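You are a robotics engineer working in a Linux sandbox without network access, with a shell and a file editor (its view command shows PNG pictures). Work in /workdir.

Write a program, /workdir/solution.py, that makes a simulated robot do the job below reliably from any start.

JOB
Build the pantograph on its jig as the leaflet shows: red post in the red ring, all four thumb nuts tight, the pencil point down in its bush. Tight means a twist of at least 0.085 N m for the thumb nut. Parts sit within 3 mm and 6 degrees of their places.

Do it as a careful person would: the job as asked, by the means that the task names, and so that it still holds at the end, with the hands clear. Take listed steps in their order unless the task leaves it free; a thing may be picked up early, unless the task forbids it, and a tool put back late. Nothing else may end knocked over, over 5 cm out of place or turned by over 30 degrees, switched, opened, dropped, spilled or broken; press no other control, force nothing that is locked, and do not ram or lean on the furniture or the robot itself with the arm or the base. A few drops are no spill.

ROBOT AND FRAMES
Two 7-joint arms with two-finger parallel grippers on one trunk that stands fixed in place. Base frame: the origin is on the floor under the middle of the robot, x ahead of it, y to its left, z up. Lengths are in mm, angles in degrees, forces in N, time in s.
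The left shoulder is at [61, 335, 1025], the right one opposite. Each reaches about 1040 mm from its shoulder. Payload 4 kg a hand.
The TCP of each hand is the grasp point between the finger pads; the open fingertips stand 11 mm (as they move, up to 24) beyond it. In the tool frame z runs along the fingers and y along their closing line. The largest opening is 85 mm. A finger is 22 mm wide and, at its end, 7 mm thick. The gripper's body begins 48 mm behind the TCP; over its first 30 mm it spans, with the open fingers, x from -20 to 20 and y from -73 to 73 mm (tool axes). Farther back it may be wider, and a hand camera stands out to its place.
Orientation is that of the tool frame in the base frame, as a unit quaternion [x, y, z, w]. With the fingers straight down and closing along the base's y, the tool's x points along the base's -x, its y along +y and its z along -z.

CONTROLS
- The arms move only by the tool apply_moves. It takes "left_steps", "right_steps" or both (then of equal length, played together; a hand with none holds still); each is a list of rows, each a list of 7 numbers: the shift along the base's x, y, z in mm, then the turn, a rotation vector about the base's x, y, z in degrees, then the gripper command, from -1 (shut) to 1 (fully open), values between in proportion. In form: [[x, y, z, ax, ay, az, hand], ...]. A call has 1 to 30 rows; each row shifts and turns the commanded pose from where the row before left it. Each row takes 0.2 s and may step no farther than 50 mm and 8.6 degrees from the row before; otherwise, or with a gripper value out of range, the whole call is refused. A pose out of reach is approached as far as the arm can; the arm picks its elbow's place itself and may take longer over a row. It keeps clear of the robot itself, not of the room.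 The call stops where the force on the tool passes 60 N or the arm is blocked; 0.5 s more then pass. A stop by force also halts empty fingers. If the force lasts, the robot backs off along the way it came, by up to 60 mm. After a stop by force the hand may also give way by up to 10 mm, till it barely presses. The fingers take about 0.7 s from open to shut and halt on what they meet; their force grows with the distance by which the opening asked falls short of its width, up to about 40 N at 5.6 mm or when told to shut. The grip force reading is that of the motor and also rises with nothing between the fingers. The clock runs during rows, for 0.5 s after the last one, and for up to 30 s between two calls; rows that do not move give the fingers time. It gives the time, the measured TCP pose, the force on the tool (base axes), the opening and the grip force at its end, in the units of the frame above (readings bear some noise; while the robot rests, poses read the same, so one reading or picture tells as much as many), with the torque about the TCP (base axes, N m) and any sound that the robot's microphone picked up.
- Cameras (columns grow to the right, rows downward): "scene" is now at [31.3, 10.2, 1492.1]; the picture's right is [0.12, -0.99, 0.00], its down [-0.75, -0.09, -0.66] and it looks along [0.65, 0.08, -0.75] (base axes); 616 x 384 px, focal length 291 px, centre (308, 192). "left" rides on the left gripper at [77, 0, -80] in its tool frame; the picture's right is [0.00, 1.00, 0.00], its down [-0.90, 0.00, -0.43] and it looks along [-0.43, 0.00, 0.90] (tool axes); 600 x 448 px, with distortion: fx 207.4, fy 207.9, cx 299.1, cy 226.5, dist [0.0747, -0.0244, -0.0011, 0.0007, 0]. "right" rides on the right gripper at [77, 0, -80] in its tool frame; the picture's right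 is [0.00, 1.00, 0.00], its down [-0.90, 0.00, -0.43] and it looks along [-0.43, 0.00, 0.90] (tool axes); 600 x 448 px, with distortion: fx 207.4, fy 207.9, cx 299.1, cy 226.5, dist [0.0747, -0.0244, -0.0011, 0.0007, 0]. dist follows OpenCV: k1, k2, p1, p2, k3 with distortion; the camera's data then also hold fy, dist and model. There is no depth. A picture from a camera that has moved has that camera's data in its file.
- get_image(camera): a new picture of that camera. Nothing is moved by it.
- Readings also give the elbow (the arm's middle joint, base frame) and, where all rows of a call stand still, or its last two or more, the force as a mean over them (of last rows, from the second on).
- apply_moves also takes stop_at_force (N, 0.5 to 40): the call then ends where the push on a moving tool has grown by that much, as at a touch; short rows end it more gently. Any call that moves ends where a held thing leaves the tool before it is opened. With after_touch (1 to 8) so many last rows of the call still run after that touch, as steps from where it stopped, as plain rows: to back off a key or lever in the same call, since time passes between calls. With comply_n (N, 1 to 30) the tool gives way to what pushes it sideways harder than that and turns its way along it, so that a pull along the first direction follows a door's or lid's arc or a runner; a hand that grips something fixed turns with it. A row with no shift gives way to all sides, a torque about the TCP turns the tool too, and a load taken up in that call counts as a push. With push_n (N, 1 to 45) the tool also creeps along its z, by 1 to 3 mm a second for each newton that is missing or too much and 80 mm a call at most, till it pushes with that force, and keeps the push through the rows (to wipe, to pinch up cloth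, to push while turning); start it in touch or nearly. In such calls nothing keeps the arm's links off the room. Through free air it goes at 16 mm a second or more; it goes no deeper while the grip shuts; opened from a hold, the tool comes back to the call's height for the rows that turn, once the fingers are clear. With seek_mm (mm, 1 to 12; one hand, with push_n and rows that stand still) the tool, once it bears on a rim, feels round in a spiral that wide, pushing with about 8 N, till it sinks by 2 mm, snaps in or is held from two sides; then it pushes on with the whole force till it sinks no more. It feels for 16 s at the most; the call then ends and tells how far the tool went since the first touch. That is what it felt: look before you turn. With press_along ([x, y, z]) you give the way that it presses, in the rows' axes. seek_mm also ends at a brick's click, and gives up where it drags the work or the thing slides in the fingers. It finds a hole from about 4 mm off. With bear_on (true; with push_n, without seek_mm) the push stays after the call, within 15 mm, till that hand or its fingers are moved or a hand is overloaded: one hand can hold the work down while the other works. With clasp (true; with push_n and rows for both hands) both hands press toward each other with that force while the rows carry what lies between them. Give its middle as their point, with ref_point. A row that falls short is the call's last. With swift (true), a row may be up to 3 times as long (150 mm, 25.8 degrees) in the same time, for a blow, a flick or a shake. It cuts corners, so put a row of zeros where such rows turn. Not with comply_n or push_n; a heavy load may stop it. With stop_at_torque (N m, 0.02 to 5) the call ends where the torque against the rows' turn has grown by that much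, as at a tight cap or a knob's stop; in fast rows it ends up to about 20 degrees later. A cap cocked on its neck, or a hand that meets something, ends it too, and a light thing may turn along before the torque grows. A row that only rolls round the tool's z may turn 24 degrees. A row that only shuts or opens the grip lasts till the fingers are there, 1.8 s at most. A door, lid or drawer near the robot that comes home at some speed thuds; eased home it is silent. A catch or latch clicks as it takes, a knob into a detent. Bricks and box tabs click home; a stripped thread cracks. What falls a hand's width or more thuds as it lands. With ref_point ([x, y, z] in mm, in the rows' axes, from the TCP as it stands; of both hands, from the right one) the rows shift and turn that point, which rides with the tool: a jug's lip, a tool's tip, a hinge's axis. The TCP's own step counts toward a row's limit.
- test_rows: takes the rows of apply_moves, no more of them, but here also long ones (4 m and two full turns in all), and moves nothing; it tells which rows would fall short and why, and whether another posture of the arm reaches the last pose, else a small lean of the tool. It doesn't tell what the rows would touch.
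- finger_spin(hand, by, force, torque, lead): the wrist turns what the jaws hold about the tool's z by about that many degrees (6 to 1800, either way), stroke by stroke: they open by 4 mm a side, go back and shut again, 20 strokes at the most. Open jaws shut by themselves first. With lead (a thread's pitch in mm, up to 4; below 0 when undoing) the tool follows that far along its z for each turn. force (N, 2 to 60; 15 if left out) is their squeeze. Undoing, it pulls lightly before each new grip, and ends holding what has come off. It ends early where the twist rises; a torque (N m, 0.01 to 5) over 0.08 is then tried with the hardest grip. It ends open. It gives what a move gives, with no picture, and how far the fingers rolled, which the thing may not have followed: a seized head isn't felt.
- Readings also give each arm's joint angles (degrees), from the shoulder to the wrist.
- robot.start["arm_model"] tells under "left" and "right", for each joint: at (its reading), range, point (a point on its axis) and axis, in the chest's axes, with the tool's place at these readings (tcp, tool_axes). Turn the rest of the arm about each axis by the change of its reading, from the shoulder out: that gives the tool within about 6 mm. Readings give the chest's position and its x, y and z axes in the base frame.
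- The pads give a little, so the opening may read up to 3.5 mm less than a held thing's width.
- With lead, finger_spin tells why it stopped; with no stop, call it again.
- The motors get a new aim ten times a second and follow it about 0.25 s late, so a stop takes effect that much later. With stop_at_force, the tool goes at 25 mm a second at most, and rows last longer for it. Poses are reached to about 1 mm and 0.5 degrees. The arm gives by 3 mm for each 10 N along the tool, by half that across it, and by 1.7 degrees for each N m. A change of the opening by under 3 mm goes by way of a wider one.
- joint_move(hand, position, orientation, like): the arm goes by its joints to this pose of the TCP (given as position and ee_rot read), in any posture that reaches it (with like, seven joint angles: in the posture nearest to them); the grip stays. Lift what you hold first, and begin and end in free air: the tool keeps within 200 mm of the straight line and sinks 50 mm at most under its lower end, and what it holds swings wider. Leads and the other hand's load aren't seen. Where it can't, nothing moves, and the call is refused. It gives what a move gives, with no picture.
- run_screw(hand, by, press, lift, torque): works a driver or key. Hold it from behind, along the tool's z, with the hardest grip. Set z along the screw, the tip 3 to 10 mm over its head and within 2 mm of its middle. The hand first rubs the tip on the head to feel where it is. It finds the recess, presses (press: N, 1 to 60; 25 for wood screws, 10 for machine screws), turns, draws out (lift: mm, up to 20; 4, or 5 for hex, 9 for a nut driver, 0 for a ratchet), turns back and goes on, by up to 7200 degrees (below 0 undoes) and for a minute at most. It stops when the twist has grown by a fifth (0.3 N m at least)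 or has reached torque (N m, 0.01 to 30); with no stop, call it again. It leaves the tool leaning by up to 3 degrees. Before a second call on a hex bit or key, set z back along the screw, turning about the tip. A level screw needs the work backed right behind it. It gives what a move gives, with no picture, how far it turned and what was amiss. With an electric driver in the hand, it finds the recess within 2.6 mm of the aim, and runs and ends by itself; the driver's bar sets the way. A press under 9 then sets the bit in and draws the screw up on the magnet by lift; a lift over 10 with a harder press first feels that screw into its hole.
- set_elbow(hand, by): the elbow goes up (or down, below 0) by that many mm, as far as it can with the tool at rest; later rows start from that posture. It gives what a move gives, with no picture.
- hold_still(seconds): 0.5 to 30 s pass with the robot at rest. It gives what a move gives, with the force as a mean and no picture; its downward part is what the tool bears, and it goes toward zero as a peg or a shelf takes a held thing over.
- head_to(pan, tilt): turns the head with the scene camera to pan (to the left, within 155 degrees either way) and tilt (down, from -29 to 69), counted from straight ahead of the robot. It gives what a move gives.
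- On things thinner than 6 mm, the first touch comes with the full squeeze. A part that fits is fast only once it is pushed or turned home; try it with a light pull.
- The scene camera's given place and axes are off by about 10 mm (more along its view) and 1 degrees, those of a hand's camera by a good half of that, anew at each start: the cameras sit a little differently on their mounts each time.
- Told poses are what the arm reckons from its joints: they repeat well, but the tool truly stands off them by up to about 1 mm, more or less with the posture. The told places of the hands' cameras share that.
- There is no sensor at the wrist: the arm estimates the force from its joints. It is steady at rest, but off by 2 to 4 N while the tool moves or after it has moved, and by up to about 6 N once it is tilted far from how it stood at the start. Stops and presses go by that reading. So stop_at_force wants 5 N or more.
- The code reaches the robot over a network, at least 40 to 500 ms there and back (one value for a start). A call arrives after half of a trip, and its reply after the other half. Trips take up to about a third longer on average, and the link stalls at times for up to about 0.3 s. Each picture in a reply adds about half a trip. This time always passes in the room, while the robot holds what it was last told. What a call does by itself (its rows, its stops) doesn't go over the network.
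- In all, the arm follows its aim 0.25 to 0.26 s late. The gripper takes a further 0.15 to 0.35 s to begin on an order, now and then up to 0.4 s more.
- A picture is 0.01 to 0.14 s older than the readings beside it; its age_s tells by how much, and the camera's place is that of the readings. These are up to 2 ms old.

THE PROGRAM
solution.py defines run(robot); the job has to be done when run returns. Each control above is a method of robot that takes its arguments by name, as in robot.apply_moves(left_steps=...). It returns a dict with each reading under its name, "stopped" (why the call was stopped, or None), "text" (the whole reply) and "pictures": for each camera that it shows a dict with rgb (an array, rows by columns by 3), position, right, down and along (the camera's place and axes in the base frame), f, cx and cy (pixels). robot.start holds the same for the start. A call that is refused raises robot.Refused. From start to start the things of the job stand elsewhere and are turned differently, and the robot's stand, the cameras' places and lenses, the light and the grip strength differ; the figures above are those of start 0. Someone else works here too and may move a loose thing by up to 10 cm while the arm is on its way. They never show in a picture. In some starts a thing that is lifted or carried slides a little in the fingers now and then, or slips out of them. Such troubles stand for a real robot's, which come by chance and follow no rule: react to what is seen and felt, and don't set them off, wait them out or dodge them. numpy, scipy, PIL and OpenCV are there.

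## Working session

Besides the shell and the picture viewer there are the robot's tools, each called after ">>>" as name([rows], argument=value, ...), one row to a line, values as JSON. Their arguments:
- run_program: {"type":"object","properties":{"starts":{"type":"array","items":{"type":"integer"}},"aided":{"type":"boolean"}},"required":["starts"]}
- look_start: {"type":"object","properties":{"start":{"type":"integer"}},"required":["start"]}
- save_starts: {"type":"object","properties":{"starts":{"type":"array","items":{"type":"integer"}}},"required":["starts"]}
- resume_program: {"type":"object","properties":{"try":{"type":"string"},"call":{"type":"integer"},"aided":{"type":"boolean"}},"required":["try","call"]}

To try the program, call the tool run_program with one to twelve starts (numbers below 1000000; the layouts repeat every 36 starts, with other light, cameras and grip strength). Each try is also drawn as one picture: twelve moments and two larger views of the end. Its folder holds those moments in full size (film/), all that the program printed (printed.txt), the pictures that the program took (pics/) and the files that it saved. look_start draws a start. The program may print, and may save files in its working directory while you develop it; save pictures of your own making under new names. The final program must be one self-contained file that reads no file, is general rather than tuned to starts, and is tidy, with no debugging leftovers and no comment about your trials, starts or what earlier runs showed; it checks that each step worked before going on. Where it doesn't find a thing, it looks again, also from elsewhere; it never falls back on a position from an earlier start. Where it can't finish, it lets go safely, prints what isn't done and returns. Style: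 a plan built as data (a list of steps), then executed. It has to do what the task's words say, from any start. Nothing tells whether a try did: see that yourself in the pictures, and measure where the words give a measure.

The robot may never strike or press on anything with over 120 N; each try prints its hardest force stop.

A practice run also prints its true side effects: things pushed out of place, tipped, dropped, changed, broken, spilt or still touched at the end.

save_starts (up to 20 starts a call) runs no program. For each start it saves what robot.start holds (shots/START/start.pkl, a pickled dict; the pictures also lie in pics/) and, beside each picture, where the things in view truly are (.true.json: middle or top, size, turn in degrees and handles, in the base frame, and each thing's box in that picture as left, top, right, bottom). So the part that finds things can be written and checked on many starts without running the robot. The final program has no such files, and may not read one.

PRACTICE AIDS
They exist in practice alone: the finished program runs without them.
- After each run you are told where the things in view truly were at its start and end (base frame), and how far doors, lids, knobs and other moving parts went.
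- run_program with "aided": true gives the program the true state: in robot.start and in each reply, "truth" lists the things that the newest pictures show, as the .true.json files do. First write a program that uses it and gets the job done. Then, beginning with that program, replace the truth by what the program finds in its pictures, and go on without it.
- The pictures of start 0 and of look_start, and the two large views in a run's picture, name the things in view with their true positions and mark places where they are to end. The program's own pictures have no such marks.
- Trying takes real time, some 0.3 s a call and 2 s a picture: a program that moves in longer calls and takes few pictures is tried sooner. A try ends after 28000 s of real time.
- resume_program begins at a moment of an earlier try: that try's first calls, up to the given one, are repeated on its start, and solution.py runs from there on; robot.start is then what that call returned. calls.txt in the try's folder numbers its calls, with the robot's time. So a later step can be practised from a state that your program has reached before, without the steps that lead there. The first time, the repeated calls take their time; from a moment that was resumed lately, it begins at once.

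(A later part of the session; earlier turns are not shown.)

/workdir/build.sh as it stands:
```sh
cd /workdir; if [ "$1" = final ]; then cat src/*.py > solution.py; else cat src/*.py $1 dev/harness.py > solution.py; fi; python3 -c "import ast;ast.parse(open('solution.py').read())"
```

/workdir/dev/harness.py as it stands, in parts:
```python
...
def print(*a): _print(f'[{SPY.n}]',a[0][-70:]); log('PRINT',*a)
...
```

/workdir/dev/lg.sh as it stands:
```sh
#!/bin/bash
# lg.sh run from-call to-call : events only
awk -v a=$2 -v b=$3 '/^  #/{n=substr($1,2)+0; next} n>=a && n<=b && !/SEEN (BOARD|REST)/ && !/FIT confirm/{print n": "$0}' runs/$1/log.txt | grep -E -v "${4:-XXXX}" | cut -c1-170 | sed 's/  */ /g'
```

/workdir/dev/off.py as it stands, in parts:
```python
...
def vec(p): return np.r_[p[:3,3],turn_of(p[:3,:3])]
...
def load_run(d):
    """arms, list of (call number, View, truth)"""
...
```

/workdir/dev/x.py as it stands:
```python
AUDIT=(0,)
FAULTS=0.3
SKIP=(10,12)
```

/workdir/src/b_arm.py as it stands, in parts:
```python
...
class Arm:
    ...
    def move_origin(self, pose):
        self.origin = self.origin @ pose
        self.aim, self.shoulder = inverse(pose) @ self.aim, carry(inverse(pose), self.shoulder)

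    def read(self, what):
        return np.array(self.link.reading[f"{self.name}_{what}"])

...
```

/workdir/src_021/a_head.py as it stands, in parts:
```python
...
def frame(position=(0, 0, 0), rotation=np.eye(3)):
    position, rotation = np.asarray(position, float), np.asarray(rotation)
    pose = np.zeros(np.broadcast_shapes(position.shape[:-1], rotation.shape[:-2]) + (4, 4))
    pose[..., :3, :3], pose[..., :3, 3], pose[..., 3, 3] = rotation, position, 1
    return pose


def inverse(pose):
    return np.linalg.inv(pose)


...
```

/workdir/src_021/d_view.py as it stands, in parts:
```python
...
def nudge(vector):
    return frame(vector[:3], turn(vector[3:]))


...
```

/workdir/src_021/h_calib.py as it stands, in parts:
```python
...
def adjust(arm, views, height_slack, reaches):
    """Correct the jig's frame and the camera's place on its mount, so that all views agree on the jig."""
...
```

```bash
cd /workdir && cat > dev/y7.py <<'E'
exec(open('dev/off.py').read())
for d in sorted(glob.glob('runs/021_*')):
    A,V=load_run(d); out=d[-2:]
    for h in A:
        a=A[h]; vs=[v for v in V[1:] if v.arm is a][:6]; o0,c0=a.origin.copy(),a.camera_error.copy()
        for SWAY in (.5,):
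            a.move_origin(inverse(a.origin)@o0@nudge(np.array([3,-2,4,0,0,1.]))); a.camera_error=np.eye(4); w=a.white; a.white=np.ones(3)
            s0=adjust(a,vs,8,(16,12,9,6,4,3,2,2)); a.move_origin(frame(Z*(o0[2,3]-a.origin[2,3]))); s=adjust(a,vs,.05,(4,3,2,1.5,1.5))
            out+=f' | {h[0]} {s:.2f} o{vec(inverse(o0)@a.origin)[[0,1,5]]} c{vec(inverse(c0)@a.camera_error)}'
    print(out)
E
python3 dev/y7.py; (timeout 500 python3 dev/mock.py 3 30 2>&1 | tail -8)
```

```text
63 | l 0.92 o[-0.01  0.    0.01] c[-0.02  0.17  0.02  0.04  0.01 -0.02] | r 0.93 o[-0.03  0.01 -0.02] c[-0.05  0.02 -0.01  0.    0.    0.03]
66 | l 0.92 o[-0.13 -0.11  0.01] c[ 0.11 -0.09 -0.03 -0.03 -0.01 -0.02] | r 0.91 o[-0.01 -0.29  0.16] c[-0.28  0.07 -0.02  0.01  0.09 -0.13]
70 | l 0.92 o[ 0.01  0.08 -0.01] c[-0.02  0.1   0.01  0.02 -0.    0.01] | r 0.92 o[-0.    0.11 -0.05] c[ 0.17 -0.33 -0.08 -0.07 -0.05  0.04]
72 | l 0.92 o[-0.09  0.31 -0.12] c[ 0.13 -0.17 -0.05 -0.05 -0.06  0.11] | r 0.91 o[-0.06 -0.04  0.09] c[-0.05  0.05  0.02  0.01  0.02 -0.07]
73 | l 0.92 o[ 0.01  0.09 -0.08] c[ 0.23 -0.01 -0.02 -0.   -0.06  0.06] | r 0.93 o[-0.09 -0.07  0.04] c[ 0.02  0.17 -0.    0.03  0.01 -0.05]
74 | l 0.94 o[ 0.02  0.17 -0.1 ] c[ 0.19 -0.02 -0.01 -0.01 -0.06  0.09] | r 0.94 o[-0.02  0.04 -0.02] c[-0.02 -0.06 -0.   -0.01 -0.    0.02]
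77 | l 0.90 o[-0.04  0.07 -0.02] c[ 0.03  0.15  0.01  0.03 -0.01  0.02] | r 0.91 o[-0.21  0.49 -0.25] c[ 0.68 -0.64 -0.18 -0.14 -0.22  0.15]
79 | l 0.95 o[-0.02  0.02 -0.  ] c[-0.01  0.06 -0.    0.01  0.    0.  ] | r 0.95 o[ 0.03  0.05 -0.  ] c[ 0.08 -0.15 -0.03 -0.03 -0.02 -0.01]
82 | l 0.91 o[0.01 0.09 0.03] c[-0.09 -0.06 -0.02 -0.02  0.02 -0.03] | r 0.93 o[ 0.01  0.27 -0.17] c[ 0.33 -0.15 -0.03 -0.03 -0.1   0.15]
83 | l 0.94 o[-0.    0.02  0.06] c[-0.08 -0.11 -0.01 -0.03  0.03 -0.06] | r 0.88 o[-0.01 -0.04  0.07] c[ 0.04  0.05  0.07  0.01  0.   -0.09]
start 3 The pantograph is built.
   sim 999s calls 355 pics 70 strain 0.57 cpu 34
start 30 The pantograph is built.
   sim 969s calls 345 pics 69 strain 0.58 cpu 35
```

```bash
cd /workdir && printf 'AUDIT=(0,)\n' > dev/x.py && bash build.sh dev/x.py
```

```text
(no output)
```

>>> run_program(starts=[85,86,90,91,92,93,94,84,75,81,78,66], aided=true)

```text
start 85: the program ran to its end; ended at 1290 s after 498 calls; force stops 0; side effects: none; picture: runs/022_start85/film.png
truly, at the start (base frame, mm): black post middle [574.0, -235.0, 758.0], turned -59.0 degrees; black post middle [812.0, -248.0, 758.0], turned 116.0 degrees; black post middle [551.0, -11.0, 758.0], turned -131.0 degrees; red tracer post middle [551.0, -205.0, 742.0], turned 145.0 degrees; plain long bar middle [684.0, 339.0, 752.0], turned -180.0 degrees; short bar middle [684.0, 293.0, 752.0], turned -180.0 degrees; short bar middle [684.0, 247.0, 752.0], turned -180.0 degrees; long bar with bush middle [692.0, 385.0, 759.0], turned -180.0 degrees; short yellow pencil middle [786.0, -148.0, 782.0], turned -95.0 degrees; thumb nut middle [591.0, -103.0, 761.0], turned -95.0 degrees; thumb nut middle [641.0, -108.0,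 761.0], turned -95.0 degrees; thumb nut middle [690.0, -112.0, 761.0], turned -95.0 degrees; fittings board middle [688.0, -137.0, 748.0], turned -95.0 degrees
truly, at the end (base frame, mm): black post middle [684.0, 18.0, 762.0], turned -93.0 degrees; black post middle [769.0, 71.0, 762.0], turned -93.0 degrees; plain long bar middle [684.0, 124.0, 766.0], turned 148.0 degrees; short bar middle [642.0, 45.0, 766.0], turned 148.0 degrees; short bar middle [641.0, 98.0, 772.0], turned -148.0 degrees; long bar with bush middle [685.0, 19.0, 779.0], turned -148.0 degrees; short yellow pencil middle [600.0, -35.0, 795.0], turned -70.0 degrees; thumb nut middle [684.0, 124.0, 782.0], turned -71.0 degrees; thumb nut middle [769.0, 71.0, 782.0], turned -82.0 degrees; thumb nut middle [600.0, 71.0, 782.0], turned -82.0 degrees; thumb nut middle [684.0, 18.0, 782.0], turned -84.0 degrees; bar rest middle [684.0, 316.0, 742.0], turned -90.0 degrees
[498] The pantograph is built.

start 86: the program ran to its end; ended at 2108 s after 916 calls; force stops 0; side effects: none; picture: runs/022_start86/film.png
truly, at the start (base frame, mm): black post middle [565.0, -3.0, 758.0], turned -87.0 degrees; black post middle [649.0, -272.0, 758.0], turned -116.0 degrees; black post middle [559.0, -60.0, 758.0], turned -68.0 degrees; red tracer post middle [703.0, -213.0, 742.0], turned 50.0 degrees; plain long bar middle [679.0, 365.0, 752.0], turned -170.0 degrees; short bar middle [686.0, 319.0, 752.0], turned -170.0 degrees; short bar middle [694.0, 274.0, 752.0], turned -170.0 degrees; long bar with bush middle [679.0, 412.0, 759.0], turned -170.0 degrees; short yellow pencil middle [793.0, -138.0, 782.0], turned -90.0 degrees; thumb nut middle [594.0, -111.0, 761.0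], turned -90.0 degrees; thumb nut middle [644.0, -111.0, 761.0], turned -90.0 degrees; thumb nut middle [694.0, -111.0, 761.0], turned -90.0 degrees; thumb nut middle [744.0, -111.0, 761.0], turned -90.0 degrees; bar rest middle [682.0, 342.0, 742.0], turned -80.0 degrees; fittings board middle [694.0, -136.0, 748.0], turned -90.0 degrees
truly, at the end (base frame, mm): black post middle [769.0, 71.0, 762.0], turned -93.0 degrees; black post middle [684.0, 18.0, 762.0], turned -93.0 degrees; plain long bar middle [684.0, 124.0, 766.0], turned 148.0 degrees; short bar middle [642.0, 44.0, 766.0], turned 148.0 degrees; short bar middle [641.0, 98.0, 772.0], turned -148.0 degrees; long bar with bush middle [685.0, 18.0, 779.0], turned -148.0 degrees; short yellow pencil middle [600.0, -35.0, 795.0], turned -73.0 degrees; thumb nut middle [684.0, 124.0, 782.0], turned -62.0 degrees; thumb nut middle [600.0, 71.0, 782.0], turned -81.0 degrees; thumb nut middle [769.0, 71.0, 782.0], turned -77.0 degrees; thumb nut middle [684.0, 18.0, 782.0], turned -77.0 degrees; bar rest middle [682.0, 342.0, 742.0], turned -80.0 degrees
[78]  the red post in the red ring: the red post does not sit in its place.
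[592] ight on the right post: the thumb nut does not come tight on its seat.
[916] The pantograph is built.

start 90: the program ran to its end; ended at 1256 s after 524 calls; force stops 0; side effects: none; picture: runs/022_start90/film.png
truly, at the start (base frame, mm): black post middle [530.0, -82.0, 758.0], turned 96.0 degrees; black post middle [550.0, -313.0, 758.0], turned -3.0 degrees; black post middle [618.0, -299.0, 758.0], turned 30.0 degrees; red tracer post middle [686.0, -280.0, 742.0], turned -41.0 degrees; plain long bar middle [649.0, 304.0, 752.0], turned -180.0 degrees; short bar middle [649.0, 258.0, 752.0], turned -180.0 degrees; short bar middle [649.0, 212.0, 752.0], turned -180.0 degrees; long bar with bush middle [693.0, 441.0, 745.0], turned -45.0 degrees; short yellow pencil middle [776.0, -219.0, 782.0], turned -96.0 degrees; thumb nut middle [581.0, -172.0, 761.0], turned -96.0 degrees; thumb nut middle [631.0, -177.0, 761.0], turned -96.0 degrees; thumb nut middle [681.0, -182.0, 761.0], turned -96.0 degrees; thumb nut middle [730.0, -187.0, 761.0], turned -96.0 degrees; bar rest middle [649.0, 281.0, 742.0], turned -90.0 degrees; fittings board middle [678.0, -207.0, 748.0], turned -96.0 degrees; leaflet middle [884.0, 71.0, 868.0], turned -90.0 degrees
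truly, at the end (base frame, mm): black post middle [734.0, 36.0, 762.0], turned 87.0 degrees; black post middle [649.0, -17.0, 762.0], turned -3.0 degrees; plain long bar middle [649.0, 89.0, 766.0], turned 148.0 degrees; short bar middle [607.0, 10.0, 766.0], turned 148.0 degrees; short bar middle [606.0, 63.0, 772.0], turned -148.0 degrees; long bar with bush middle [649.0, -17.0, 779.0], turned -148.0 degrees; short yellow pencil middle [564.0, -70.0, 795.0], turned -68.0 degrees; thumb nut middle [649.0, 89.0, 782.0], turned -85.0 degrees; thumb nut middle [649.0, -17.0, 782.0], turned -81.0 degrees; thumb nut middle [564.0, 36.0, 782.0], turned -81.0 degrees; thumb nut middle [734.0, 36.0, 782.0], turned -82.0 degrees; bar rest middle [649.0, 281.0, 742.0], turned -90.0 degrees; fittings board middle [678.0, -207.0, 748.0], turned -96.0 degrees
[524] The pantograph is built.

start 91: the program ran to its end; ended at 1664 s after 735 calls; force stops 0; side effects: none; picture: runs/022_start91/film.png
truly, at the start (base frame, mm): black post middle [575.0, -88.0, 758.0], turned 30.0 degrees; black post middle [594.0, -260.0, 742.0], turned 114.0 degrees; black post middle [574.0, -279.0, 758.0], turned 102.0 degrees; red tracer post middle [552.0, -226.0, 742.0], turned 86.0 degrees; plain long bar middle [681.0, 384.0, 752.0], turned -158.0 degrees; short bar middle [698.0, 341.0, 752.0], turned -158.0 degrees; short bar middle [715.0, 299.0, 752.0], turned -158.0 degrees; long bar with bush middle [671.0, 430.0, 759.0], turned -158.0 degrees; short yellow pencil middle [813.0, -181.0, 782.0], turned -101.0 degrees; thumb nut middle [623.0, -117.0, 761.0], turned -101.0 degrees; thumb nut middle [672.0, -126.0, 761.0], turned -101.0 degrees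; thumb nut middle [721.0, -136.0, 761.0], turned -101.0 degrees; thumb nut middle [770.0, -145.0, 761.0], turned -101.0 degrees; fittings board middle [716.0, -160.0, 748.0], turned -101.0 degrees
truly, at the end (base frame, mm): black post middle [769.0, 72.0, 762.0], turned 90.0 degrees; black post middle [684.0, 18.0, 762.0], turned -93.0 degrees; plain long bar middle [684.0, 125.0, 766.0], turned 148.0 degrees; short bar middle [642.0, 44.0, 766.0], turned 148.0 degrees; short bar middle [642.0, 98.0, 772.0], turned -148.0 degrees; long bar with bush middle [685.0, 19.0, 779.0], turned -148.0 degrees; short yellow pencil middle [813.0, -181.0, 782.0], turned -101.0 degrees; thumb nut middle [600.0, 71.0, 782.0], turned -88.0 degrees; thumb nut middle [769.0, 72.0, 781.0], turned -180.0 degrees; thumb nut middle [684.0, 18.0, 782.0], turned -87.0 degrees; thumb nut middle [684.0, 124.0, 782.0], turned -91.0 degrees; bar rest middle [689.0, 363.0, 742.0], turned -68.0 degrees
[240]  held thing left the tool; the commanded pose is now the measured one.
[485] mb nut tight on the far post: the thumb nut does not sit in its place.
[512] w a thumb nut tight on the far post: no loose thumb nut is to be seen.
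[555] mb nut tight on the far post: the thumb nut does not sit in its place.
[582] w a thumb nut tight on the far post: no loose thumb nut is to be seen.
[609] w a thumb nut tight on the far post: no loose thumb nut is to be seen.
[636] w a thumb nut tight on the far post: no loose thumb nut is to be seen.
[687] mb nut tight on the far post: the thumb nut does not sit in its place.
[732] mb nut tight on the far post: the thumb nut does not sit in its place.
[735] umb nut tight on the far post; set the pencil in the bush, point down.

start 92: the program ran to its end; ended at 1401 s after 502 calls; force stops 0; side effects: none; picture: runs/022_start92/film.png
truly, at the start (base frame, mm): black post middle [513.0, -131.0, 742.0], turned 130.0 degrees; black post middle [784.0, -256.0, 758.0], turned 134.0 degrees; black post middle [523.0, -186.0, 758.0], turned 82.0 degrees; red tracer post middle [722.0, -285.0, 742.0], turned -84.0 degrees; plain long bar middle [659.0, 340.0, 752.0], turned -172.0 degrees; short bar middle [666.0, 295.0, 752.0], turned -172.0 degrees; short bar middle [672.0, 249.0, 752.0], turned -172.0 degrees; long bar with bush middle [661.0, 387.0, 759.0], turned -172.0 degrees; short yellow pencil middle [758.0, -173.0, 782.0], turned -90.0 degrees; thumb nut middle [559.0, -146.0, 761.0], turned -90.0 degrees; thumb nut middle [609.0, -146.0, 761.0], turned -90.0 degrees; thumb nut middle [659.0, -146.0, 761.0], turned -90.0 degrees; thumb nut middle [709.0, -146.0, 761.0], turned -90.0 degrees; fittings board middle [659.0, -171.0, 748.0], turned -90.0 degrees; bar rest middle [662.0, 318.0, 742.0], turned -82.0 degrees
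truly, at the end (base frame, mm): black post middle [649.0, -17.0, 762.0], turned 177.0 degrees; black post middle [734.0, 36.0, 762.0], turned 87.0 degrees; plain long bar middle [649.0, 89.0, 766.0], turned 148.0 degrees; short bar middle [606.0, 9.0, 766.0], turned 148.0 degrees; short bar middle [606.0, 62.0, 772.0], turned -148.0 degrees; long bar with bush middle [649.0, -17.0, 779.0], turned -148.0 degrees; short yellow pencil middle [564.0, -71.0, 795.0], turned -70.0 degrees; thumb nut middle [649.0, 89.0, 782.0], turned -64.0 degrees; thumb nut middle [734.0, 36.0, 782.0], turned -77.0 degrees; thumb nut middle [649.0, -17.0, 782.0], turned -79.0 degrees; thumb nut middle [564.0, 36.0, 782.0], turned -78.0 degrees; bar rest middle [662.0, 318.0, 742.0], turned -82.0 degrees; fittings board middle [659.0, -171.0, 748.0], turned -90.0 degrees
[502] The pantograph is built.

start 93: the program ran to its end; ended at 3429 s after 1657 calls; force stops 0; side effects: none; picture: runs/022_start93/film.png
truly, at the start (base frame, mm): black post middle [804.0, -317.0, 758.0], turned -121.0 degrees; black post middle [582.0, -337.0, 758.0], turned 19.0 degrees; black post middle [558.0, -222.0, 758.0], turned 150.0 degrees; red tracer post middle [597.0, -291.0, 742.0], turned -114.0 degrees; plain long bar middle [688.0, 290.0, 752.0], turned -175.0 degrees; short bar middle [692.0, 244.0, 752.0], turned -175.0 degrees; short bar middle [695.0, 198.0, 752.0], turned -175.0 degrees; long bar with bush middle [692.0, 336.0, 759.0], turned -175.0 degrees; short yellow pencil middle [793.0, -209.0, 782.0], turned -90.0 degrees; thumb nut middle [594.0, -182.0, 761.0], turned -90.0 degrees; thumb nut middle [644.0, -182.0, 761.0], turned -90.0 degrees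; thumb nut middle [694.0, -182.0, 761.0], turned -90.0 degrees; thumb nut middle [744.0, -182.0, 761.0], turned -90.0 degrees; bar rest middle [690.0, 267.0, 742.0], turned -85.0 degrees; fittings board middle [694.0, -207.0, 748.0], turned -90.0 degrees
truly, at the end (base frame, mm): black post middle [684.0, 53.0, 762.0], turned 177.0 degrees; plain long bar middle [684.0, 54.0, 766.0], turned 148.0 degrees; short bar middle [642.0, -27.0, 766.0], turned 148.0 degrees; short bar middle [642.0, 27.0, 772.0], turned -148.0 degrees; long bar with bush middle [684.0, -52.0, 779.0], turned -148.0 degrees; short yellow pencil middle [793.0, -209.0, 782.0], turned -90.0 degrees; thumb nut middle [600.0, 0.0, 782.0], turned -79.0 degrees; thumb nut middle [684.0, -53.0, 782.0], turned -79.0 degrees; thumb nut middle [728.0, 2.0, 759.0], turned 59.0 degrees; thumb nut middle [684.0, 53.0, 782.0], turned -76.0 degrees; bar rest middle [690.0, 267.0, 742.0], turned -85.0 degrees; fittings board middle [694.0, -207.0, 748.0], turned -90.0 degrees
[629] tight on the left post: the thumb nut does not come tight on its seat.
[850] tight on the left post: the thumb nut does not come tight on its seat.
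[1073] tight on the left post: the thumb nut does not come tight on its seat.
[1264]  held thing left the tool; the commanded pose is now the measured one.
[1446] umb nut tight on the far post: there is no room to grip the thumb nut.
[1473] umb nut tight on the far post: there is no room to grip the thumb nut.
[1500] umb nut tight on the far post: there is no room to grip the thumb nut.
[1527] umb nut tight on the far post: there is no room to grip the thumb nut.
[1573] mb nut tight on the far post: the thumb nut does not sit in its place.
[1600] umb nut tight on the far post: there is no room to grip the thumb nut.
[1627] umb nut tight on the far post: there is no room to grip the thumb nut.
[1654] umb nut tight on the far post: there is no room to grip the thumb nut.
[1657] umb nut tight on the far post; set the pencil in the bush, point down.

start 94: the program ran to its end; ended at 1402 s after 495 calls; force stops 0; side effects: none; picture: runs/022_start94/film.png
truly, at the start (base frame, mm): black post middle [735.0, -228.0, 758.0], turned 81.0 degrees; black post middle [627.0, -269.0, 758.0], turned -170.0 degrees; black post middle [804.0, -193.0, 758.0], turned 132.0 degrees; red tracer post middle [567.0, -68.0, 742.0], turned -179.0 degrees; plain long bar middle [691.0, 353.0, 752.0], turned -171.0 degrees; short bar middle [699.0, 308.0, 752.0], turned -171.0 degrees; short bar middle [706.0, 262.0, 752.0], turned -171.0 degrees; long bar with bush middle [692.0, 400.0, 759.0], turned -171.0 degrees; short yellow pencil middle [788.0, -138.0, 782.0], turned -93.0 degrees; thumb nut middle [591.0, -102.0, 761.0], turned -93.0 degrees; thumb nut middle [641.0, -104.0, 761.0], turned -93.0 degrees; thumb nut middle [691.0, -107.0, 761.0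], turned -93.0 degrees; thumb nut middle [741.0, -109.0, 761.0], turned -93.0 degrees; fittings board middle [690.0, -132.0, 748.0], turned -93.0 degrees; bar rest middle [695.0, 330.0, 742.0], turned -81.0 degrees
truly, at the end (base frame, mm): black post middle [769.0, 71.0, 762.0], turned -93.0 degrees; black post middle [684.0, 18.0, 762.0], turned 87.0 degrees; plain long bar middle [684.0, 125.0, 766.0], turned 148.0 degrees; short bar middle [642.0, 45.0, 766.0], turned 149.0 degrees; short bar middle [642.0, 98.0, 772.0], turned -148.0 degrees; long bar with bush middle [684.0, 19.0, 779.0], turned -148.0 degrees; short yellow pencil middle [599.0, -35.0, 795.0], turned -73.0 degrees; thumb nut middle [684.0, 124.0, 782.0], turned -66.0 degrees; thumb nut middle [769.0, 71.0, 782.0], turned -81.0 degrees; thumb nut middle [600.0, 71.0, 782.0], turned -83.0 degrees; thumb nut middle [684.0, 18.0, 782.0], turned -82.0 degrees; bar rest middle [695.0, 330.0, 742.0], turned -81.0 degrees
[495] The pantograph is built.

start 84: the program ran to its end; ended at 1727 s after 765 calls; force stops 0; side effects: none; picture: runs/022_start84/film.png
truly, at the start (base frame, mm): black post middle [586.0, -302.0, 758.0], turned -131.0 degrees; black post middle [527.0, -290.0, 758.0], turned -176.0 degrees; black post middle [493.0, -80.0, 758.0], turned -73.0 degrees; red tracer post middle [706.0, -267.0, 742.0], turned 74.0 degrees; plain long bar middle [624.0, 310.0, 752.0], turned -165.0 degrees; short bar middle [635.0, 266.0, 752.0], turned -165.0 degrees; short bar middle [647.0, 221.0, 752.0], turned -165.0 degrees; long bar with bush middle [620.0, 357.0, 759.0], turned -165.0 degrees; short yellow pencil middle [722.0, -209.0, 782.0],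 turned -90.0 degrees; thumb nut middle [524.0, -182.0, 761.0], turned -90.0 degrees; thumb nut middle [574.0, -182.0, 761.0], turned -90.0 degrees; thumb nut middle [624.0, -182.0, 761.0], turned -90.0 degrees; thumb nut middle [674.0, -182.0, 761.0], turned -90.0 degrees; fittings board middle [624.0, -207.0, 748.0], turned -90.0 degrees; bar rest middle [629.0, 288.0, 742.0], turned -75.0 degrees
truly, at the end (base frame, mm): black post middle [614.0, -53.0, 762.0], turned -93.0 degrees; plain long bar middle [614.0, 54.0, 766.0], turned 148.0 degrees; short bar middle [572.0, -26.0, 766.0], turned 148.0 degrees; short bar middle [571.0, 28.0, 772.0], turned -148.0 degrees; long bar with bush middle [614.0, -53.0, 779.0], turned -148.0 degrees; short yellow pencil middle [529.0, -107.0, 795.0], turned -69.0 degrees; thumb nut middle [699.0, 0.0, 782.0], turned -77.0 degrees; thumb nut middle [614.0, -53.0, 782.0], turned -77.0 degrees; thumb nut middle [614.0, 53.0, 782.0], turned -78.0 degrees; thumb nut middle [529.0, 0.0, 782.0], turned -77.0 degrees; bar rest middle [629.0, 288.0, 742.0], turned -75.0 degrees; fittings board middle [624.0, -207.0, 748.0], turned -90.0 degrees
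[765] The pantograph is built.

start 75: the program ran to its end; ended at 1269 s after 505 calls; force stops 0; side effects: none; picture: runs/022_start75/film.png
truly, at the start (base frame, mm): black post middle [677.0, -78.0, 752.0], turned 169.0 degrees; black post middle [738.0, -289.0, 758.0], turned -128.0 degrees; black post middle [686.0, -239.0, 758.0], turned 175.0 degrees; red tracer post middle [613.0, -292.0, 742.0], turned -171.0 degrees; plain long bar middle [696.0, 388.0, 752.0], turned -173.0 degrees; short bar middle [702.0, 342.0, 752.0], turned -173.0 degrees; short bar middle [708.0, 297.0, 752.0], turned -173.0 degrees; long bar with bush middle [698.0, 434.0, 759.0], turned -173.0 degrees; short yellow pencil middle [784.0, -145.0, 782.0], turned -96.0 degrees; thumb nut middle [589.0, -97.0, 761.0], turned -96.0 degrees; thumb nut middle [639.0, -103.0, 761.0], turned -96.0 degrees; thumb nut middle [689.0, -108.0, 761.0], turned -96.0 degrees; thumb nut middle [738.0, -113.0, 761.0], turned -96.0 degrees; fittings board middle [686.0, -133.0, 748.0], turned -96.0 degrees; bar rest middle [699.0, 365.0, 742.0], turned -83.0 degrees
truly, at the end (base frame, mm): black post middle [684.0, 18.0, 762.0], turned -93.0 degrees; black post middle [769.0, 71.0, 762.0], turned -93.0 degrees; plain long bar middle [684.0, 124.0, 766.0], turned 148.0 degrees; short bar middle [642.0, 44.0, 766.0], turned 148.0 degrees; short bar middle [641.0, 98.0, 772.0], turned -148.0 degrees; long bar with bush middle [684.0, 18.0, 779.0], turned -148.0 degrees; short yellow pencil middle [599.0, -35.0, 795.0], turned -80.0 degrees; thumb nut middle [684.0, 124.0, 782.0], turned -58.0 degrees; thumb nut middle [600.0, 71.0, 782.0], turned -86.0 degrees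; thumb nut middle [769.0, 71.0, 782.0], turned -82.0 degrees; thumb nut middle [684.0, 18.0, 782.0], turned -86.0 degrees; bar rest middle [699.0, 365.0, 742.0], turned -83.0 degrees
[505] The pantograph is built.

start 81: the program ran to its end; ended at 914 s after 367 calls; force stops 0; side effects: none; picture: runs/022_start81/film.png
truly, at the start (base frame, mm): black post middle [567.0, -221.0, 758.0], turned 25.0 degrees; black post middle [697.0, -240.0, 758.0], turned -137.0 degrees; black post middle [654.0, -259.0, 758.0], turned -58.0 degrees; red tracer post middle [682.0, -70.0, 749.0], turned 64.0 degrees; plain long bar middle [685.0, 372.0, 752.0], turned 163.0 degrees; short bar middle [671.0, 328.0, 752.0], turned 163.0 degrees; short bar middle [658.0, 284.0, 752.0], turned 163.0 degrees; long bar with bush middle [706.0, 414.0, 759.0], turned 163.0 degrees; short yellow pencil middle [793.0, -138.0, 782.0], turned -90.0 degrees; thumb nut middle [594.0, -111.0, 761.0], turned -90.0 degrees; thumb nut middle [644.0, -111.0, 761.0], turned -90.0 degrees; thumb nut middle [694.0, -111.0, 761.0], turned -90.0 degrees; thumb nut middle [744.0, -111.0, 761.0], turned -90.0 degrees; bar rest middle [678.0, 350.0, 742.0], turned -107.0 degrees; fittings board middle [694.0, -136.0, 748.0], turned -90.0 degrees
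truly, at the end (base frame, mm): black post middle [769.0, 71.0, 762.0], turned 91.0 degrees; black post middle [684.0, 18.0, 762.0], turned -179.0 degrees; black post middle [684.0, 124.0, 762.0], turned -90.0 degrees; red tracer post middle [682.0, -70.0, 749.0], turned 64.0 degrees; plain long bar middle [685.0, 372.0, 752.0], turned 163.0 degrees; short bar middle [671.0, 328.0, 752.0], turned 163.0 degrees; short bar middle [658.0, 284.0, 752.0], turned 163.0 degrees; long bar with bush middle [706.0, 414.0, 759.0], turned 163.0 degrees; thumb nut middle [594.0, -111.0, 761.0], turned -90.0 degrees; thumb nut middle [644.0, -111.0, 761.0], turned -90.0 degrees; thumb nut middle [694.0, -111.0, 761.0], turned -90.0 degrees; thumb nut middle [744.0, -111.0, 761.0], turned -90.0 degrees; bar rest middle [678.0, 350.0, 742.0], turned -107.0 degrees
[66] t the red post in the red ring: there is no room to grip the red post.
[153] t the red post in the red ring: there is no room to grip the red post.
[188] t the red post in the red ring: there is no room to grip the red post.
[222] t the red post in the red ring: there is no room to grip the red post.
[258] t the red post in the red ring: there is no room to grip the red post.
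[293] t the red post in the red ring: there is no room to grip the red post.
[328] t the red post in the red ring: there is no room to grip the red post.
[363] t the red post in the red ring: there is no room to grip the red post.
[367] umb nut tight on the far post; set the pencil in the bush, point down.

start 78: the program ran to its end; ended at 1582 s after 536 calls; force stops 0; side effects: none; picture: runs/022_start78/film.png
truly, at the start (base frame, mm): black post middle [743.0, -437.0, 758.0], turned -3.0 degrees; black post middle [686.0, -352.0, 742.0], turned -86.0 degrees; black post middle [621.0, 117.0, 758.0], turned -54.0 degrees; red tracer post middle [699.0, -362.0, 746.0], turned -38.0 degrees; plain long bar middle [672.0, 243.0, 752.0], turned -163.0 degrees; short bar middle [685.0, 199.0, 752.0], turned -163.0 degrees; short bar middle [698.0, 155.0, 752.0], turned -163.0 degrees; long bar with bush middle [667.0, 289.0, 759.0], turned -163.0 degrees; short yellow pencil middle [793.0, -279.0, 782.0], turned -90.0 degrees; thumb nut middle [595.0, -252.0, 761.0], turned -90.0 degrees; thumb nut middle [645.0, -252.0, 761.0], turned -90.0 degrees; thumb nut middle [695.0, -252.0, 761.0], turned -90.0 degrees; thumb nut middle [745.0, -252.0, 761.0], turned -90.0 degrees; fittings board middle [695.0, -277.0, 748.0], turned -90.0 degrees; bar rest middle [679.0, 221.0, 742.0], turned -73.0 degrees
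truly, at the end (base frame, mm): black post middle [684.0, -17.0, 762.0], turned 177.0 degrees; black post middle [684.0, -123.0, 762.0], turned 177.0 degrees; black post middle [769.0, -70.0, 762.0], turned -93.0 degrees; red tracer post middle [600.0, -70.0, 762.0], turned 177.0 degrees; plain long bar middle [685.0, -17.0, 766.0], turned 148.0 degrees; short bar middle [642.0, -96.0, 766.0], turned 148.0 degrees; short bar middle [642.0, -44.0, 772.0], turned -148.0 degrees; long bar with bush middle [684.0, -123.0, 779.0], turned -148.0 degrees; thumb nut middle [600.0, -70.0, 782.0], turned -75.0 degrees; thumb nut middle [684.0, -17.0, 782.0], turned -76.0 degrees; fittings board middle [694.0, -277.0, 748.0], turned -90.0 degrees; bar rest middle [679.0, 221.0, 742.0], turned -73.0 degrees
[536] The pantograph is built.

start 66: the program ran to its end; ended at 1305 s after 523 calls; force stops 0; side effects: none; picture: runs/022_start66/film.png
truly, at the start (base frame, mm): black post middle [546.0, -24.0, 758.0], turned -81.0 degrees; black post middle [617.0, -355.0, 758.0], turned 91.0 degrees; black post middle [684.0, -319.0, 758.0], turned -21.0 degrees; red tracer post middle [555.0, -95.0, 742.0], turned 48.0 degrees; plain long bar middle [698.0, 292.0, 752.0], turned -171.0 degrees; short bar middle [705.0, 247.0, 752.0], turned -171.0 degrees; short bar middle [712.0, 201.0, 752.0], turned -171.0 degrees; long bar with bush middle [699.0, 339.0, 759.0], turned -171.0 degrees; short yellow pencil middle [793.0, -208.0, 782.0], turned -90.0 degrees; thumb nut middle [595.0, -181.0, 761.0], turned -90.0 degrees; thumb nut middle [645.0, -181.0, 761.0], turned -90.0 degrees; thumb nut middle [695.0, -181.0, 761.0], turned -90.0 degrees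; thumb nut middle [745.0, -181.0, 761.0], turned -90.0 degrees; fittings board middle [695.0, -206.0, 748.0], turned -90.0 degrees; bar rest middle [701.0, 270.0, 742.0], turned -81.0 degrees
truly, at the end (base frame, mm): black post middle [684.0, -52.0, 762.0], turned 87.0 degrees; black post middle [769.0, 1.0, 762.0], turned -3.0 degrees; plain long bar middle [684.0, 54.0, 766.0], turned 148.0 degrees; short bar middle [643.0, -26.0, 766.0], turned 148.0 degrees; short bar middle [642.0, 27.0, 772.0], turned -148.0 degrees; long bar with bush middle [685.0, -52.0, 779.0], turned -148.0 degrees; short yellow pencil middle [599.0, -105.0, 795.0], turned -67.0 degrees; thumb nut middle [600.0, 1.0, 782.0], turned -77.0 degrees; thumb nut middle [684.0, 54.0, 782.0], turned -79.0 degrees; thumb nut middle [684.0, -52.0, 782.0], turned -78.0 degrees; thumb nut middle [769.0, 1.0, 782.0], turned -81.0 degrees; bar rest middle [701.0, 271.0, 742.0], turned -82.0 degrees; fittings board middle [694.0, -206.0, 748.0], turned -90.0 degrees
[523] The pantograph is built.
```

```bash
cd /workdir; for s in 93 86 84; do echo == $s; bash dev/lg.sh 022_start$s 230 1300 "SEEN|felt|PICK|PUT|SURVEY" | grep -E "TWIST|BEFORE|SCREW|PRINT|OFFSET NUT" | awk '{printf "%s | ", $0} /SCREW|PRINT/{print ""}' | sed 's/[0-9]*: TWIST/T/g; s/OFFSET NUT//g' | cut -c1-900 | head -14; done
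```

```text
== 93
232:  True fit 0.95 [ 0.05 0.17 1.86 0.14 -0. -0.03] | 232: SCREW [ 0. 0. 23.] | 
246: BEFORE (-58.0, 782.0) | T 32 0.14 (-79.0, 782.0) | T 24 0.08 (-79.0, 782.0) | T 16 0.05 (-79.0, 782.0) | T 28 0.12 (-79.0, 782.0) | T 20 0.06 (-79.0, 782.0) | T 12 0.08 (-79.0, 782.0) | 291: BEFORE (-79.0, 782.0) | T 32 0.13 (-79.0, 782.0) | T 24 0.09 (-79.0, 782.0) | T 16 0.06 (-79.0, 782.0) | T 28 0.13 (-79.0, 782.0) | T 20 0.1 (-79.0, 782.0) | T 12 0.06 (-79.0, 782.0) | 336: BEFORE (-79.0, 782.0) | T 32 0.24 (-79.0, 782.0) | T 24 0.02 (-79.0, 782.0) | T 16 0.06 (-79.0, 782.0) | T 28 0.18 (-79.0, 782.0) | T 20 -0.02 (-79.0, 782.0) | T 12 0.03 (-79.0, 782.0) | 384: BEFORE (-74.0, 782.0) | T 32 0.12 (-79.0, 782.0) | T 24 0.14 (-79.0, 782.0) | T 16 0.02 (-79.0, 782.0) | T 28 0.12 (-79.0, 782.0) | 418:  True fit 0.94 [-0.11 -0.13 0.93 0.42 -0.07 -0.13] | 435:  True fit 0.96 [ 0.28 0.26 1.59 0.02 0.8 -0.19] | 435: SCREW [84.8 53. 23. ] | 
449: BEFORE (-59.0, 782.0) | T 32 0.13 (-74.0, 782.0) | T 24 0.01 (-76.0, 782.0) | T 16 0.07 (-76.0, 782.0) | T 28 0.09 (-76.0, 782.0) | T 20 0.02 (-76.0, 782.0) | T 12 0.07 (-76.0, 782.0) | 494: BEFORE (-76.0, 782.0) | T 32 0.05 (-76.0, 782.0) | T 24 0.03 (-76.0, 782.0) | T 16 0.06 (-76.0, 782.0) | T 28 0.08 (-76.0, 782.0) | T 20 0.06 (-76.0, 782.0) | T 12 0.02 (-76.0, 782.0) | 539: BEFORE (-76.0, 782.0) | T 32 0.16 (-76.0, 782.0) | T 24 0.01 (-76.0, 782.0) | T 16 0.07 (-76.0, 782.0) | T 28 0.08 (-76.0, 782.0) | T 20 0.08 (-76.0, 782.0) | T 12 -0.01 (-76.0, 782.0) | 586: BEFORE (-76.0, 782.0) | T 32 0.18 (-76.0, 782.0) | T 24 -0.02 (-76.0, 782.0) | T 16 0.08 (-76.0, 782.0) | T 28 0.1 (-76.0, 782.0) | T 20 0.08 (-76.0, 782.0) | T 12 0.03 (-76.0, 782.0) | 629: PRINT Trying to screw a thumb nut tight on the left post: the thumb nut does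 not come tight on its seat. | 
636:  True fit 0.94 [-0.11 0.06 -2.01 -0.15 0.25 -0.12] | 636: SCREW [84.8 53. 23. ] | 
671: BEFORE (-76.0, 782.0) | T 32 0.09 (-76.0, 782.0) | T 24 -0.03 (-76.0, 782.0) | T 16 0.05 (-76.0, 782.0) | T 28 0.1 (-76.0, 782.0) | T 20 -0.02 (-76.0, 782.0) | T 12 0.05 (-76.0, 782.0) | 716: BEFORE (-76.0, 782.0) | T 32 0.08 (-76.0, 782.0) | T 24 0.0 (-76.0, 782.0) | T 16 0.09 (-76.0, 782.0) | T 28 0.04 (-76.0, 782.0) | T 20 0.06 (-76.0, 782.0) | T 12 0.15 (-76.0, 782.0) | 761: BEFORE (-70.0, 782.0) | T 32 0.2 (-76.0, 782.0) | T 24 0.05 (-76.0, 782.0) | T 16 0.07 (-76.0, 782.0) | T 28 0.02 (-76.0, 782.0) | T 20 -0.02 (-76.0, 782.0) | T 12 0.06 (-76.0, 782.0) | 807: BEFORE (-73.0, 782.0) | T 32 0.16 (-76.0, 782.0) | T 24 0.0 (-76.0, 782.0) | T 16 0.04 (-76.0, 782.0) | T 28 0.05 (-76.0, 782.0) | T 20 0.04 (-76.0, 782.0) | T 12 0.12 (-76.0, 782.0) | 850: PRINT Trying to screw a thumb nut tight on the left post: the thumb nut does not come tight on its seat. | 
858:  True fit 0.96 [-0.12 0.02 -1.69 0.03 0.92 -0.02] | 858: SCREW [84.8 53. 23. ] | 
893: BEFORE (-76.0, 782.0) | T 32 0.17 (-76.0, 782.0) | T 24 -0.01 (-76.0, 782.0) | T 16 0.12 (-76.0, 782.0) | T 28 0.04 (-76.0, 782.0) | T 20 0.05 (-76.0, 782.0) | T 12 0.04 (-76.0, 782.0) | 938: BEFORE (-76.0, 782.0) | T 32 0.22 (-76.0, 782.0) | T 24 -0.01 (-76.0, 782.0) | T 16 0.02 (-76.0, 782.0) | T 28 0.1 (-76.0, 782.0) | T 20 0.05 (-76.0, 782.0) | T 12 0.14 (-76.0, 782.0) | 983: BEFORE (-76.0, 782.0) | T 32 0.1 (-76.0, 782.0) | T 24 0.02 (-76.0, 782.0) | T 16 0.06 (-76.0, 782.0) | T 28 0.04 (-76.0, 782.0) | T 20 0.05 (-76.0, 782.0) | T 12 0.14 (-76.0, 782.0) | 1030: BEFORE (-76.0, 782.0) | T 32 0.13 (-76.0, 782.0) | T 24 0.03 (-76.0, 782.0) | T 16 0.15 (-76.0, 782.0) | T 28 0.11 (-76.0, 782.0) | T 20 -0.01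 (-76.0, 782.0) | T 12 0.1 (-76.0, 782.0) | 1073: PRINT Trying to screw a thumb nut tight on the left post: the thumb nut does not come tight on its seat. | 
1082:  True fit 0.95 [-0.07 -0.05 -1.84 0.05 0.87 -0.1 ] | 1082: SCREW [84.8 53. 23. ] | 
1118: BEFORE (-76.0, 782.0) | T 32 0.1 (-76.0, 782.0) | T 24 -0.02 (-76.0, 782.0) | T 16 -0.04 (-76.0, 782.0) | T 28 0.07 (-76.0, 782.0) | T 20 0.09 (-76.0, 782.0) | T 12 0.16 (-76.0, 782.0) | 1163: BEFORE (-76.0, 782.0) | T 32 0.1 (-76.0, 782.0) | T 24 0.02 (-76.0, 782.0) | T 16 0.11 (-76.0, 782.0) | T 28 0.05 (-76.0, 782.0) | T 20 0.1 (-76.0, 782.0) | T 12 0.15 (-76.0, 782.0) | 1208: BEFORE (-76.0, 782.0) | T 32 0.21 (-76.0, 782.0) | T 24 -0.01 (-76.0, 782.0) | T 16 0.06 (-76.0, 782.0) | T 28 0.14 (-76.0, 782.0) | T 20 0.01 (-76.0, 782.0) | T 12 0.13 (-76.0, 782.0) | 1256:  True fit 0.96 [-0.1 -0.07 1. 0.21 0.91 -0.1 ] | 1264: PRINT Trying to screw a thumb nut tight on the right post: stopped in row 9 (right hand): the held thing left the tool; the commanded pose is now the measured one. | 
1271:  False fit 0.08 None | 
== 86
256:  True fit 0.97 [ 0.25 0.26 1.15 0.45 -0.32 0.06] | 256: SCREW [ 0. 0. 23.] | 
269: BEFORE (-60.0, 782.0) | T 32 0.13 (-76.0, 782.0) | T 24 0.05 (-80.0, 782.0) | T 16 0.14 (-81.0, 782.0) | T 28 0.02 (-81.0, 782.0) | T 20 0.12 (-81.0, 782.0) | T 12 0.14 (-81.0, 782.0) | 317:  True fit 0.95 [ 0.05 0.04 1.39 0.01 -0.25 0.25] | 334:  True fit 0.96 [ 0.18 -0.12 0.96 -0.29 -0.16 0.13] | 334: SCREW [84.8 53. 23. ] | 
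347: BEFORE (-44.0, 782.0) | T 32 0.25 (-62.0, 782.0) | T 24 0.16 (-62.0, 782.0) | T 16 0.06 (-62.0, 782.0) | T 28 0.22 (-62.0, 782.0) | 381:  True fit 0.94 [ 0.26 0.14 1.08 -0.33 -0.46 0.28] | 398:  True fit 0.94 [ 0.3 -0.2 1.19 0.36 -0.67 -0.02] | 398: SCREW [ 84.8 -53. 23. ] | 
412: BEFORE (-56.0, 782.0) | T 32 0.25 (-77.0, 782.0) | T 24 0.09 (-77.0, 782.0) | T 16 0.08 (-77.0, 782.0) | T 28 0.16 (-77.0, 782.0) | T 20 0.0 (-77.0, 782.0) | T 12 0.09 (-77.0, 782.0) | 457: BEFORE (-77.0, 782.0) | T 32 0.32 (-77.0, 782.0) | T 24 0.03 (-77.0, 782.0) | T 16 0.07 (-77.0, 782.0) | T 28 0.06 (-77.0, 782.0) | T 20 0.1 (-77.0, 782.0) | T 12 0.21 (-77.0, 782.0) | 502: BEFORE (-77.0, 782.0) | T 32 0.12 (-77.0, 782.0) | T 24 0.11 (-77.0, 782.0) | T 16 0.06 (-77.0, 782.0) | T 28 0.12 (-77.0, 782.0) | T 20 0.02 (-77.0, 782.0) | T 12 0.18 (-77.0, 782.0) | 549: BEFORE (-77.0, 782.0) | T 32 0.18 (-77.0, 782.0) | T 24 0.06 (-77.0, 782.0) | T 16 0.02 (-77.0, 782.0) | T 28 0.12 (-77.0, 782.0) | T 20 0.08 (-77.0, 782.0) | T 12 0.06 (-77.0, 782.0) | 592: PRINT Trying to screw a thumb nut tight on the right post: the thumb nut does not come tight on its seat. | 
599:  True fit 0.95 [-0.04 0.01 -1.8 -0.1 -0.17 -0.09] | 599: SCREW [ 84.8 -53. 23. ] | 
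634: BEFORE (-77.0, 782.0) | T 32 0.18 (-77.0, 782.0) | T 24 0.06 (-77.0, 782.0) | T 16 0.13 (-77.0, 782.0) | T 28 0.14 (-77.0, 782.0) | 668:  True fit 0.93 [ 0.1 -0.04 1.08 -0.48 -0.07 -0.27] | 684:  True fit 0.96 [ 0.17 -0.33 1.14 -0.31 0.05 -0.13] | 684: SCREW [169.6 0. 23. ] | 
712: BEFORE (-53.0, 782.0) | T 32 0.15 (-74.0, 782.0) | T 24 -0.02 (-77.0, 782.0) | T 16 0.3 (-78.0, 782.0) | T 28 0.05 (-78.0, 782.0) | T 20 0.06 (-77.0, 782.0) | T 12 0.08 (-78.0, 782.0) | 761: BEFORE (-78.0, 782.0) | T 32 0.03 (-78.0, 782.0) | T 24 0.11 (-78.0, 782.0) | T 16 -0.03 (-78.0, 782.0) | T 28 0.04 (-78.0, 782.0) | T 20 0.12 (-78.0, 782.0) | T 12 0.18 (-78.0, 782.0) | 810: BEFORE (-77.0, 782.0) | T 32 0.12 (-78.0, 782.0) | T 24 0.07 (-78.0, 782.0) | T 16 0.05 (-77.0, 782.0) | T 28 0.02 (-78.0, 782.0) | T 20 0.02 (-78.0, 782.0) | T 12 0.07 (-78.0, 782.0) | 865: BEFORE (-77.0, 782.0) | T 32 0.14 (-78.0, 782.0) | T 24 0.14 (-78.0, 782.0) | T 16 0.1 (-77.0, 782.0) | T 28 0.17 (-77.0, 782.0) | 898:  True fit 0.94 [ 0.04 -0.06 0.94 -0.24 -0.02 -0.05] | 916: PRINT The pantograph is built. | 
== 84
233:  True fit 0.97 [ 0.2 0.29 1.36 -0.09 -0.09 -0.02] | 233: SCREW [ 0. 0. 23.] | 
246: BEFORE (-57.0, 782.0) | T 32 0.09 (-76.0, 782.0) | T 24 -0.02 (-77.0, 782.0) | T 16 0.06 (-77.0, 782.0) | T 28 0.08 (-77.0, 782.0) | T 20 0.12 (-77.0, 782.0) | T 12 0.18 (-77.0, 782.0) | 291: BEFORE (-77.0, 782.0) | T 32 0.14 (-77.0, 782.0) | T 24 0.02 (-77.0, 782.0) | T 16 0.2 (-77.0, 782.0) | T 28 0.02 (-77.0, 782.0) | T 20 0.08 (-77.0, 782.0) | T 12 0.17 (-77.0, 782.0) | 340:  True fit 0.96 [ 0.02 0.07 1.28 -0.15 -0.1 0.02] | 357:  True fit 0.94 [ 0.32 0.18 1.49 0.26 -0.22 0.05] | 357: SCREW [84.8 53. 23. ] | 
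370: BEFORE (-57.0, 782.0) | T 32 0.44 (-75.0, 782.0) | T 24 -0.01 (-78.0, 782.0) | T 16 0.25 (-78.0, 782.0) | T 28 0.06 (-78.0, 782.0) | T 20 0.1 (-78.0, 782.0) | T 12 0.12 (-78.0, 782.0) | 415: BEFORE (-78.0, 782.0) | T 32 0.05 (-78.0, 782.0) | T 24 0.02 (-78.0, 782.0) | T 16 0.18 (-78.0, 782.0) | T 28 0.1 (-78.0, 782.0) | T 20 0.04 (-78.0, 782.0) | T 12 0.14 (-78.0, 782.0) | 460: BEFORE (-78.0, 782.0) | T 32 0.04 (-78.0, 782.0) | T 24 -0.01 (-77.0, 782.0) | T 16 0.21 (-78.0, 782.0) | T 28 0.02 (-78.0, 782.0) | T 20 0.04 (-78.0, 782.0) | T 12 0.2 (-78.0, 782.0) | 507: BEFORE (-78.0, 782.0) | T 32 0.08 (-78.0, 782.0) | T 24 0.19 (-78.0, 782.0) | T 16 0.16 (-78.0, 782.0) | T 28 0.08 (-78.0, 782.0) | T 20 0.09 (-78.0, 782.0) | T 12 0.21 (-78.0, 782.0) | 555:  True fit 0.93 [ 0.05 -0.07 1.66 0.44 -0.64 0.11] | 572:  True fit 0.94 [ 0.12 0.1 1.28 0.02 -0.34 0.2 ] | 572: SCREW [ 84.8 -53. 23
585: BEFORE (-56.0, 782.0) | T 32 0.18 (-77.0, 782.0) | T 24 0.21 (-77.0, 782.0) | T 16 0.09 (-77.0, 782.0) | T 28 0.15 (-77.0, 782.0) | 620:  True fit 0.92 [ 0.13 -0.01 1.28 0.41 -0.35 -0.08] | 637:  True fit 0.94 [ 0.18 -0.01 1.35 -0.18 -0.06 0.04] | 637: SCREW [169.6 0. 23. ] | 
666: BEFORE (-53.0, 782.0) | T 32 0.09 (-77.0, 782.0) | T 24 0.23 (-77.0, 782.0) | T 16 0.07 (-77.0, 782.0) | T 28 0.13 (-77.0, 782.0) | T 20 0.0 (-77.0, 782.0) | T 12 0.04 (-77.0, 782.0) | 715: BEFORE (-77.0, 782.0) | T 32 0.16 (-77.0, 782.0) | T 24 0.32 (-77.0, 782.0) | T 16 0.12 (-77.0, 782.0) | T 28 0.19 (-77.0, 782.0) | 748:  True fit 0.94 [-0.01 0.05 1.62 0.3 0.25 0. ] | 765: PRINT The pantograph is built. | 
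```

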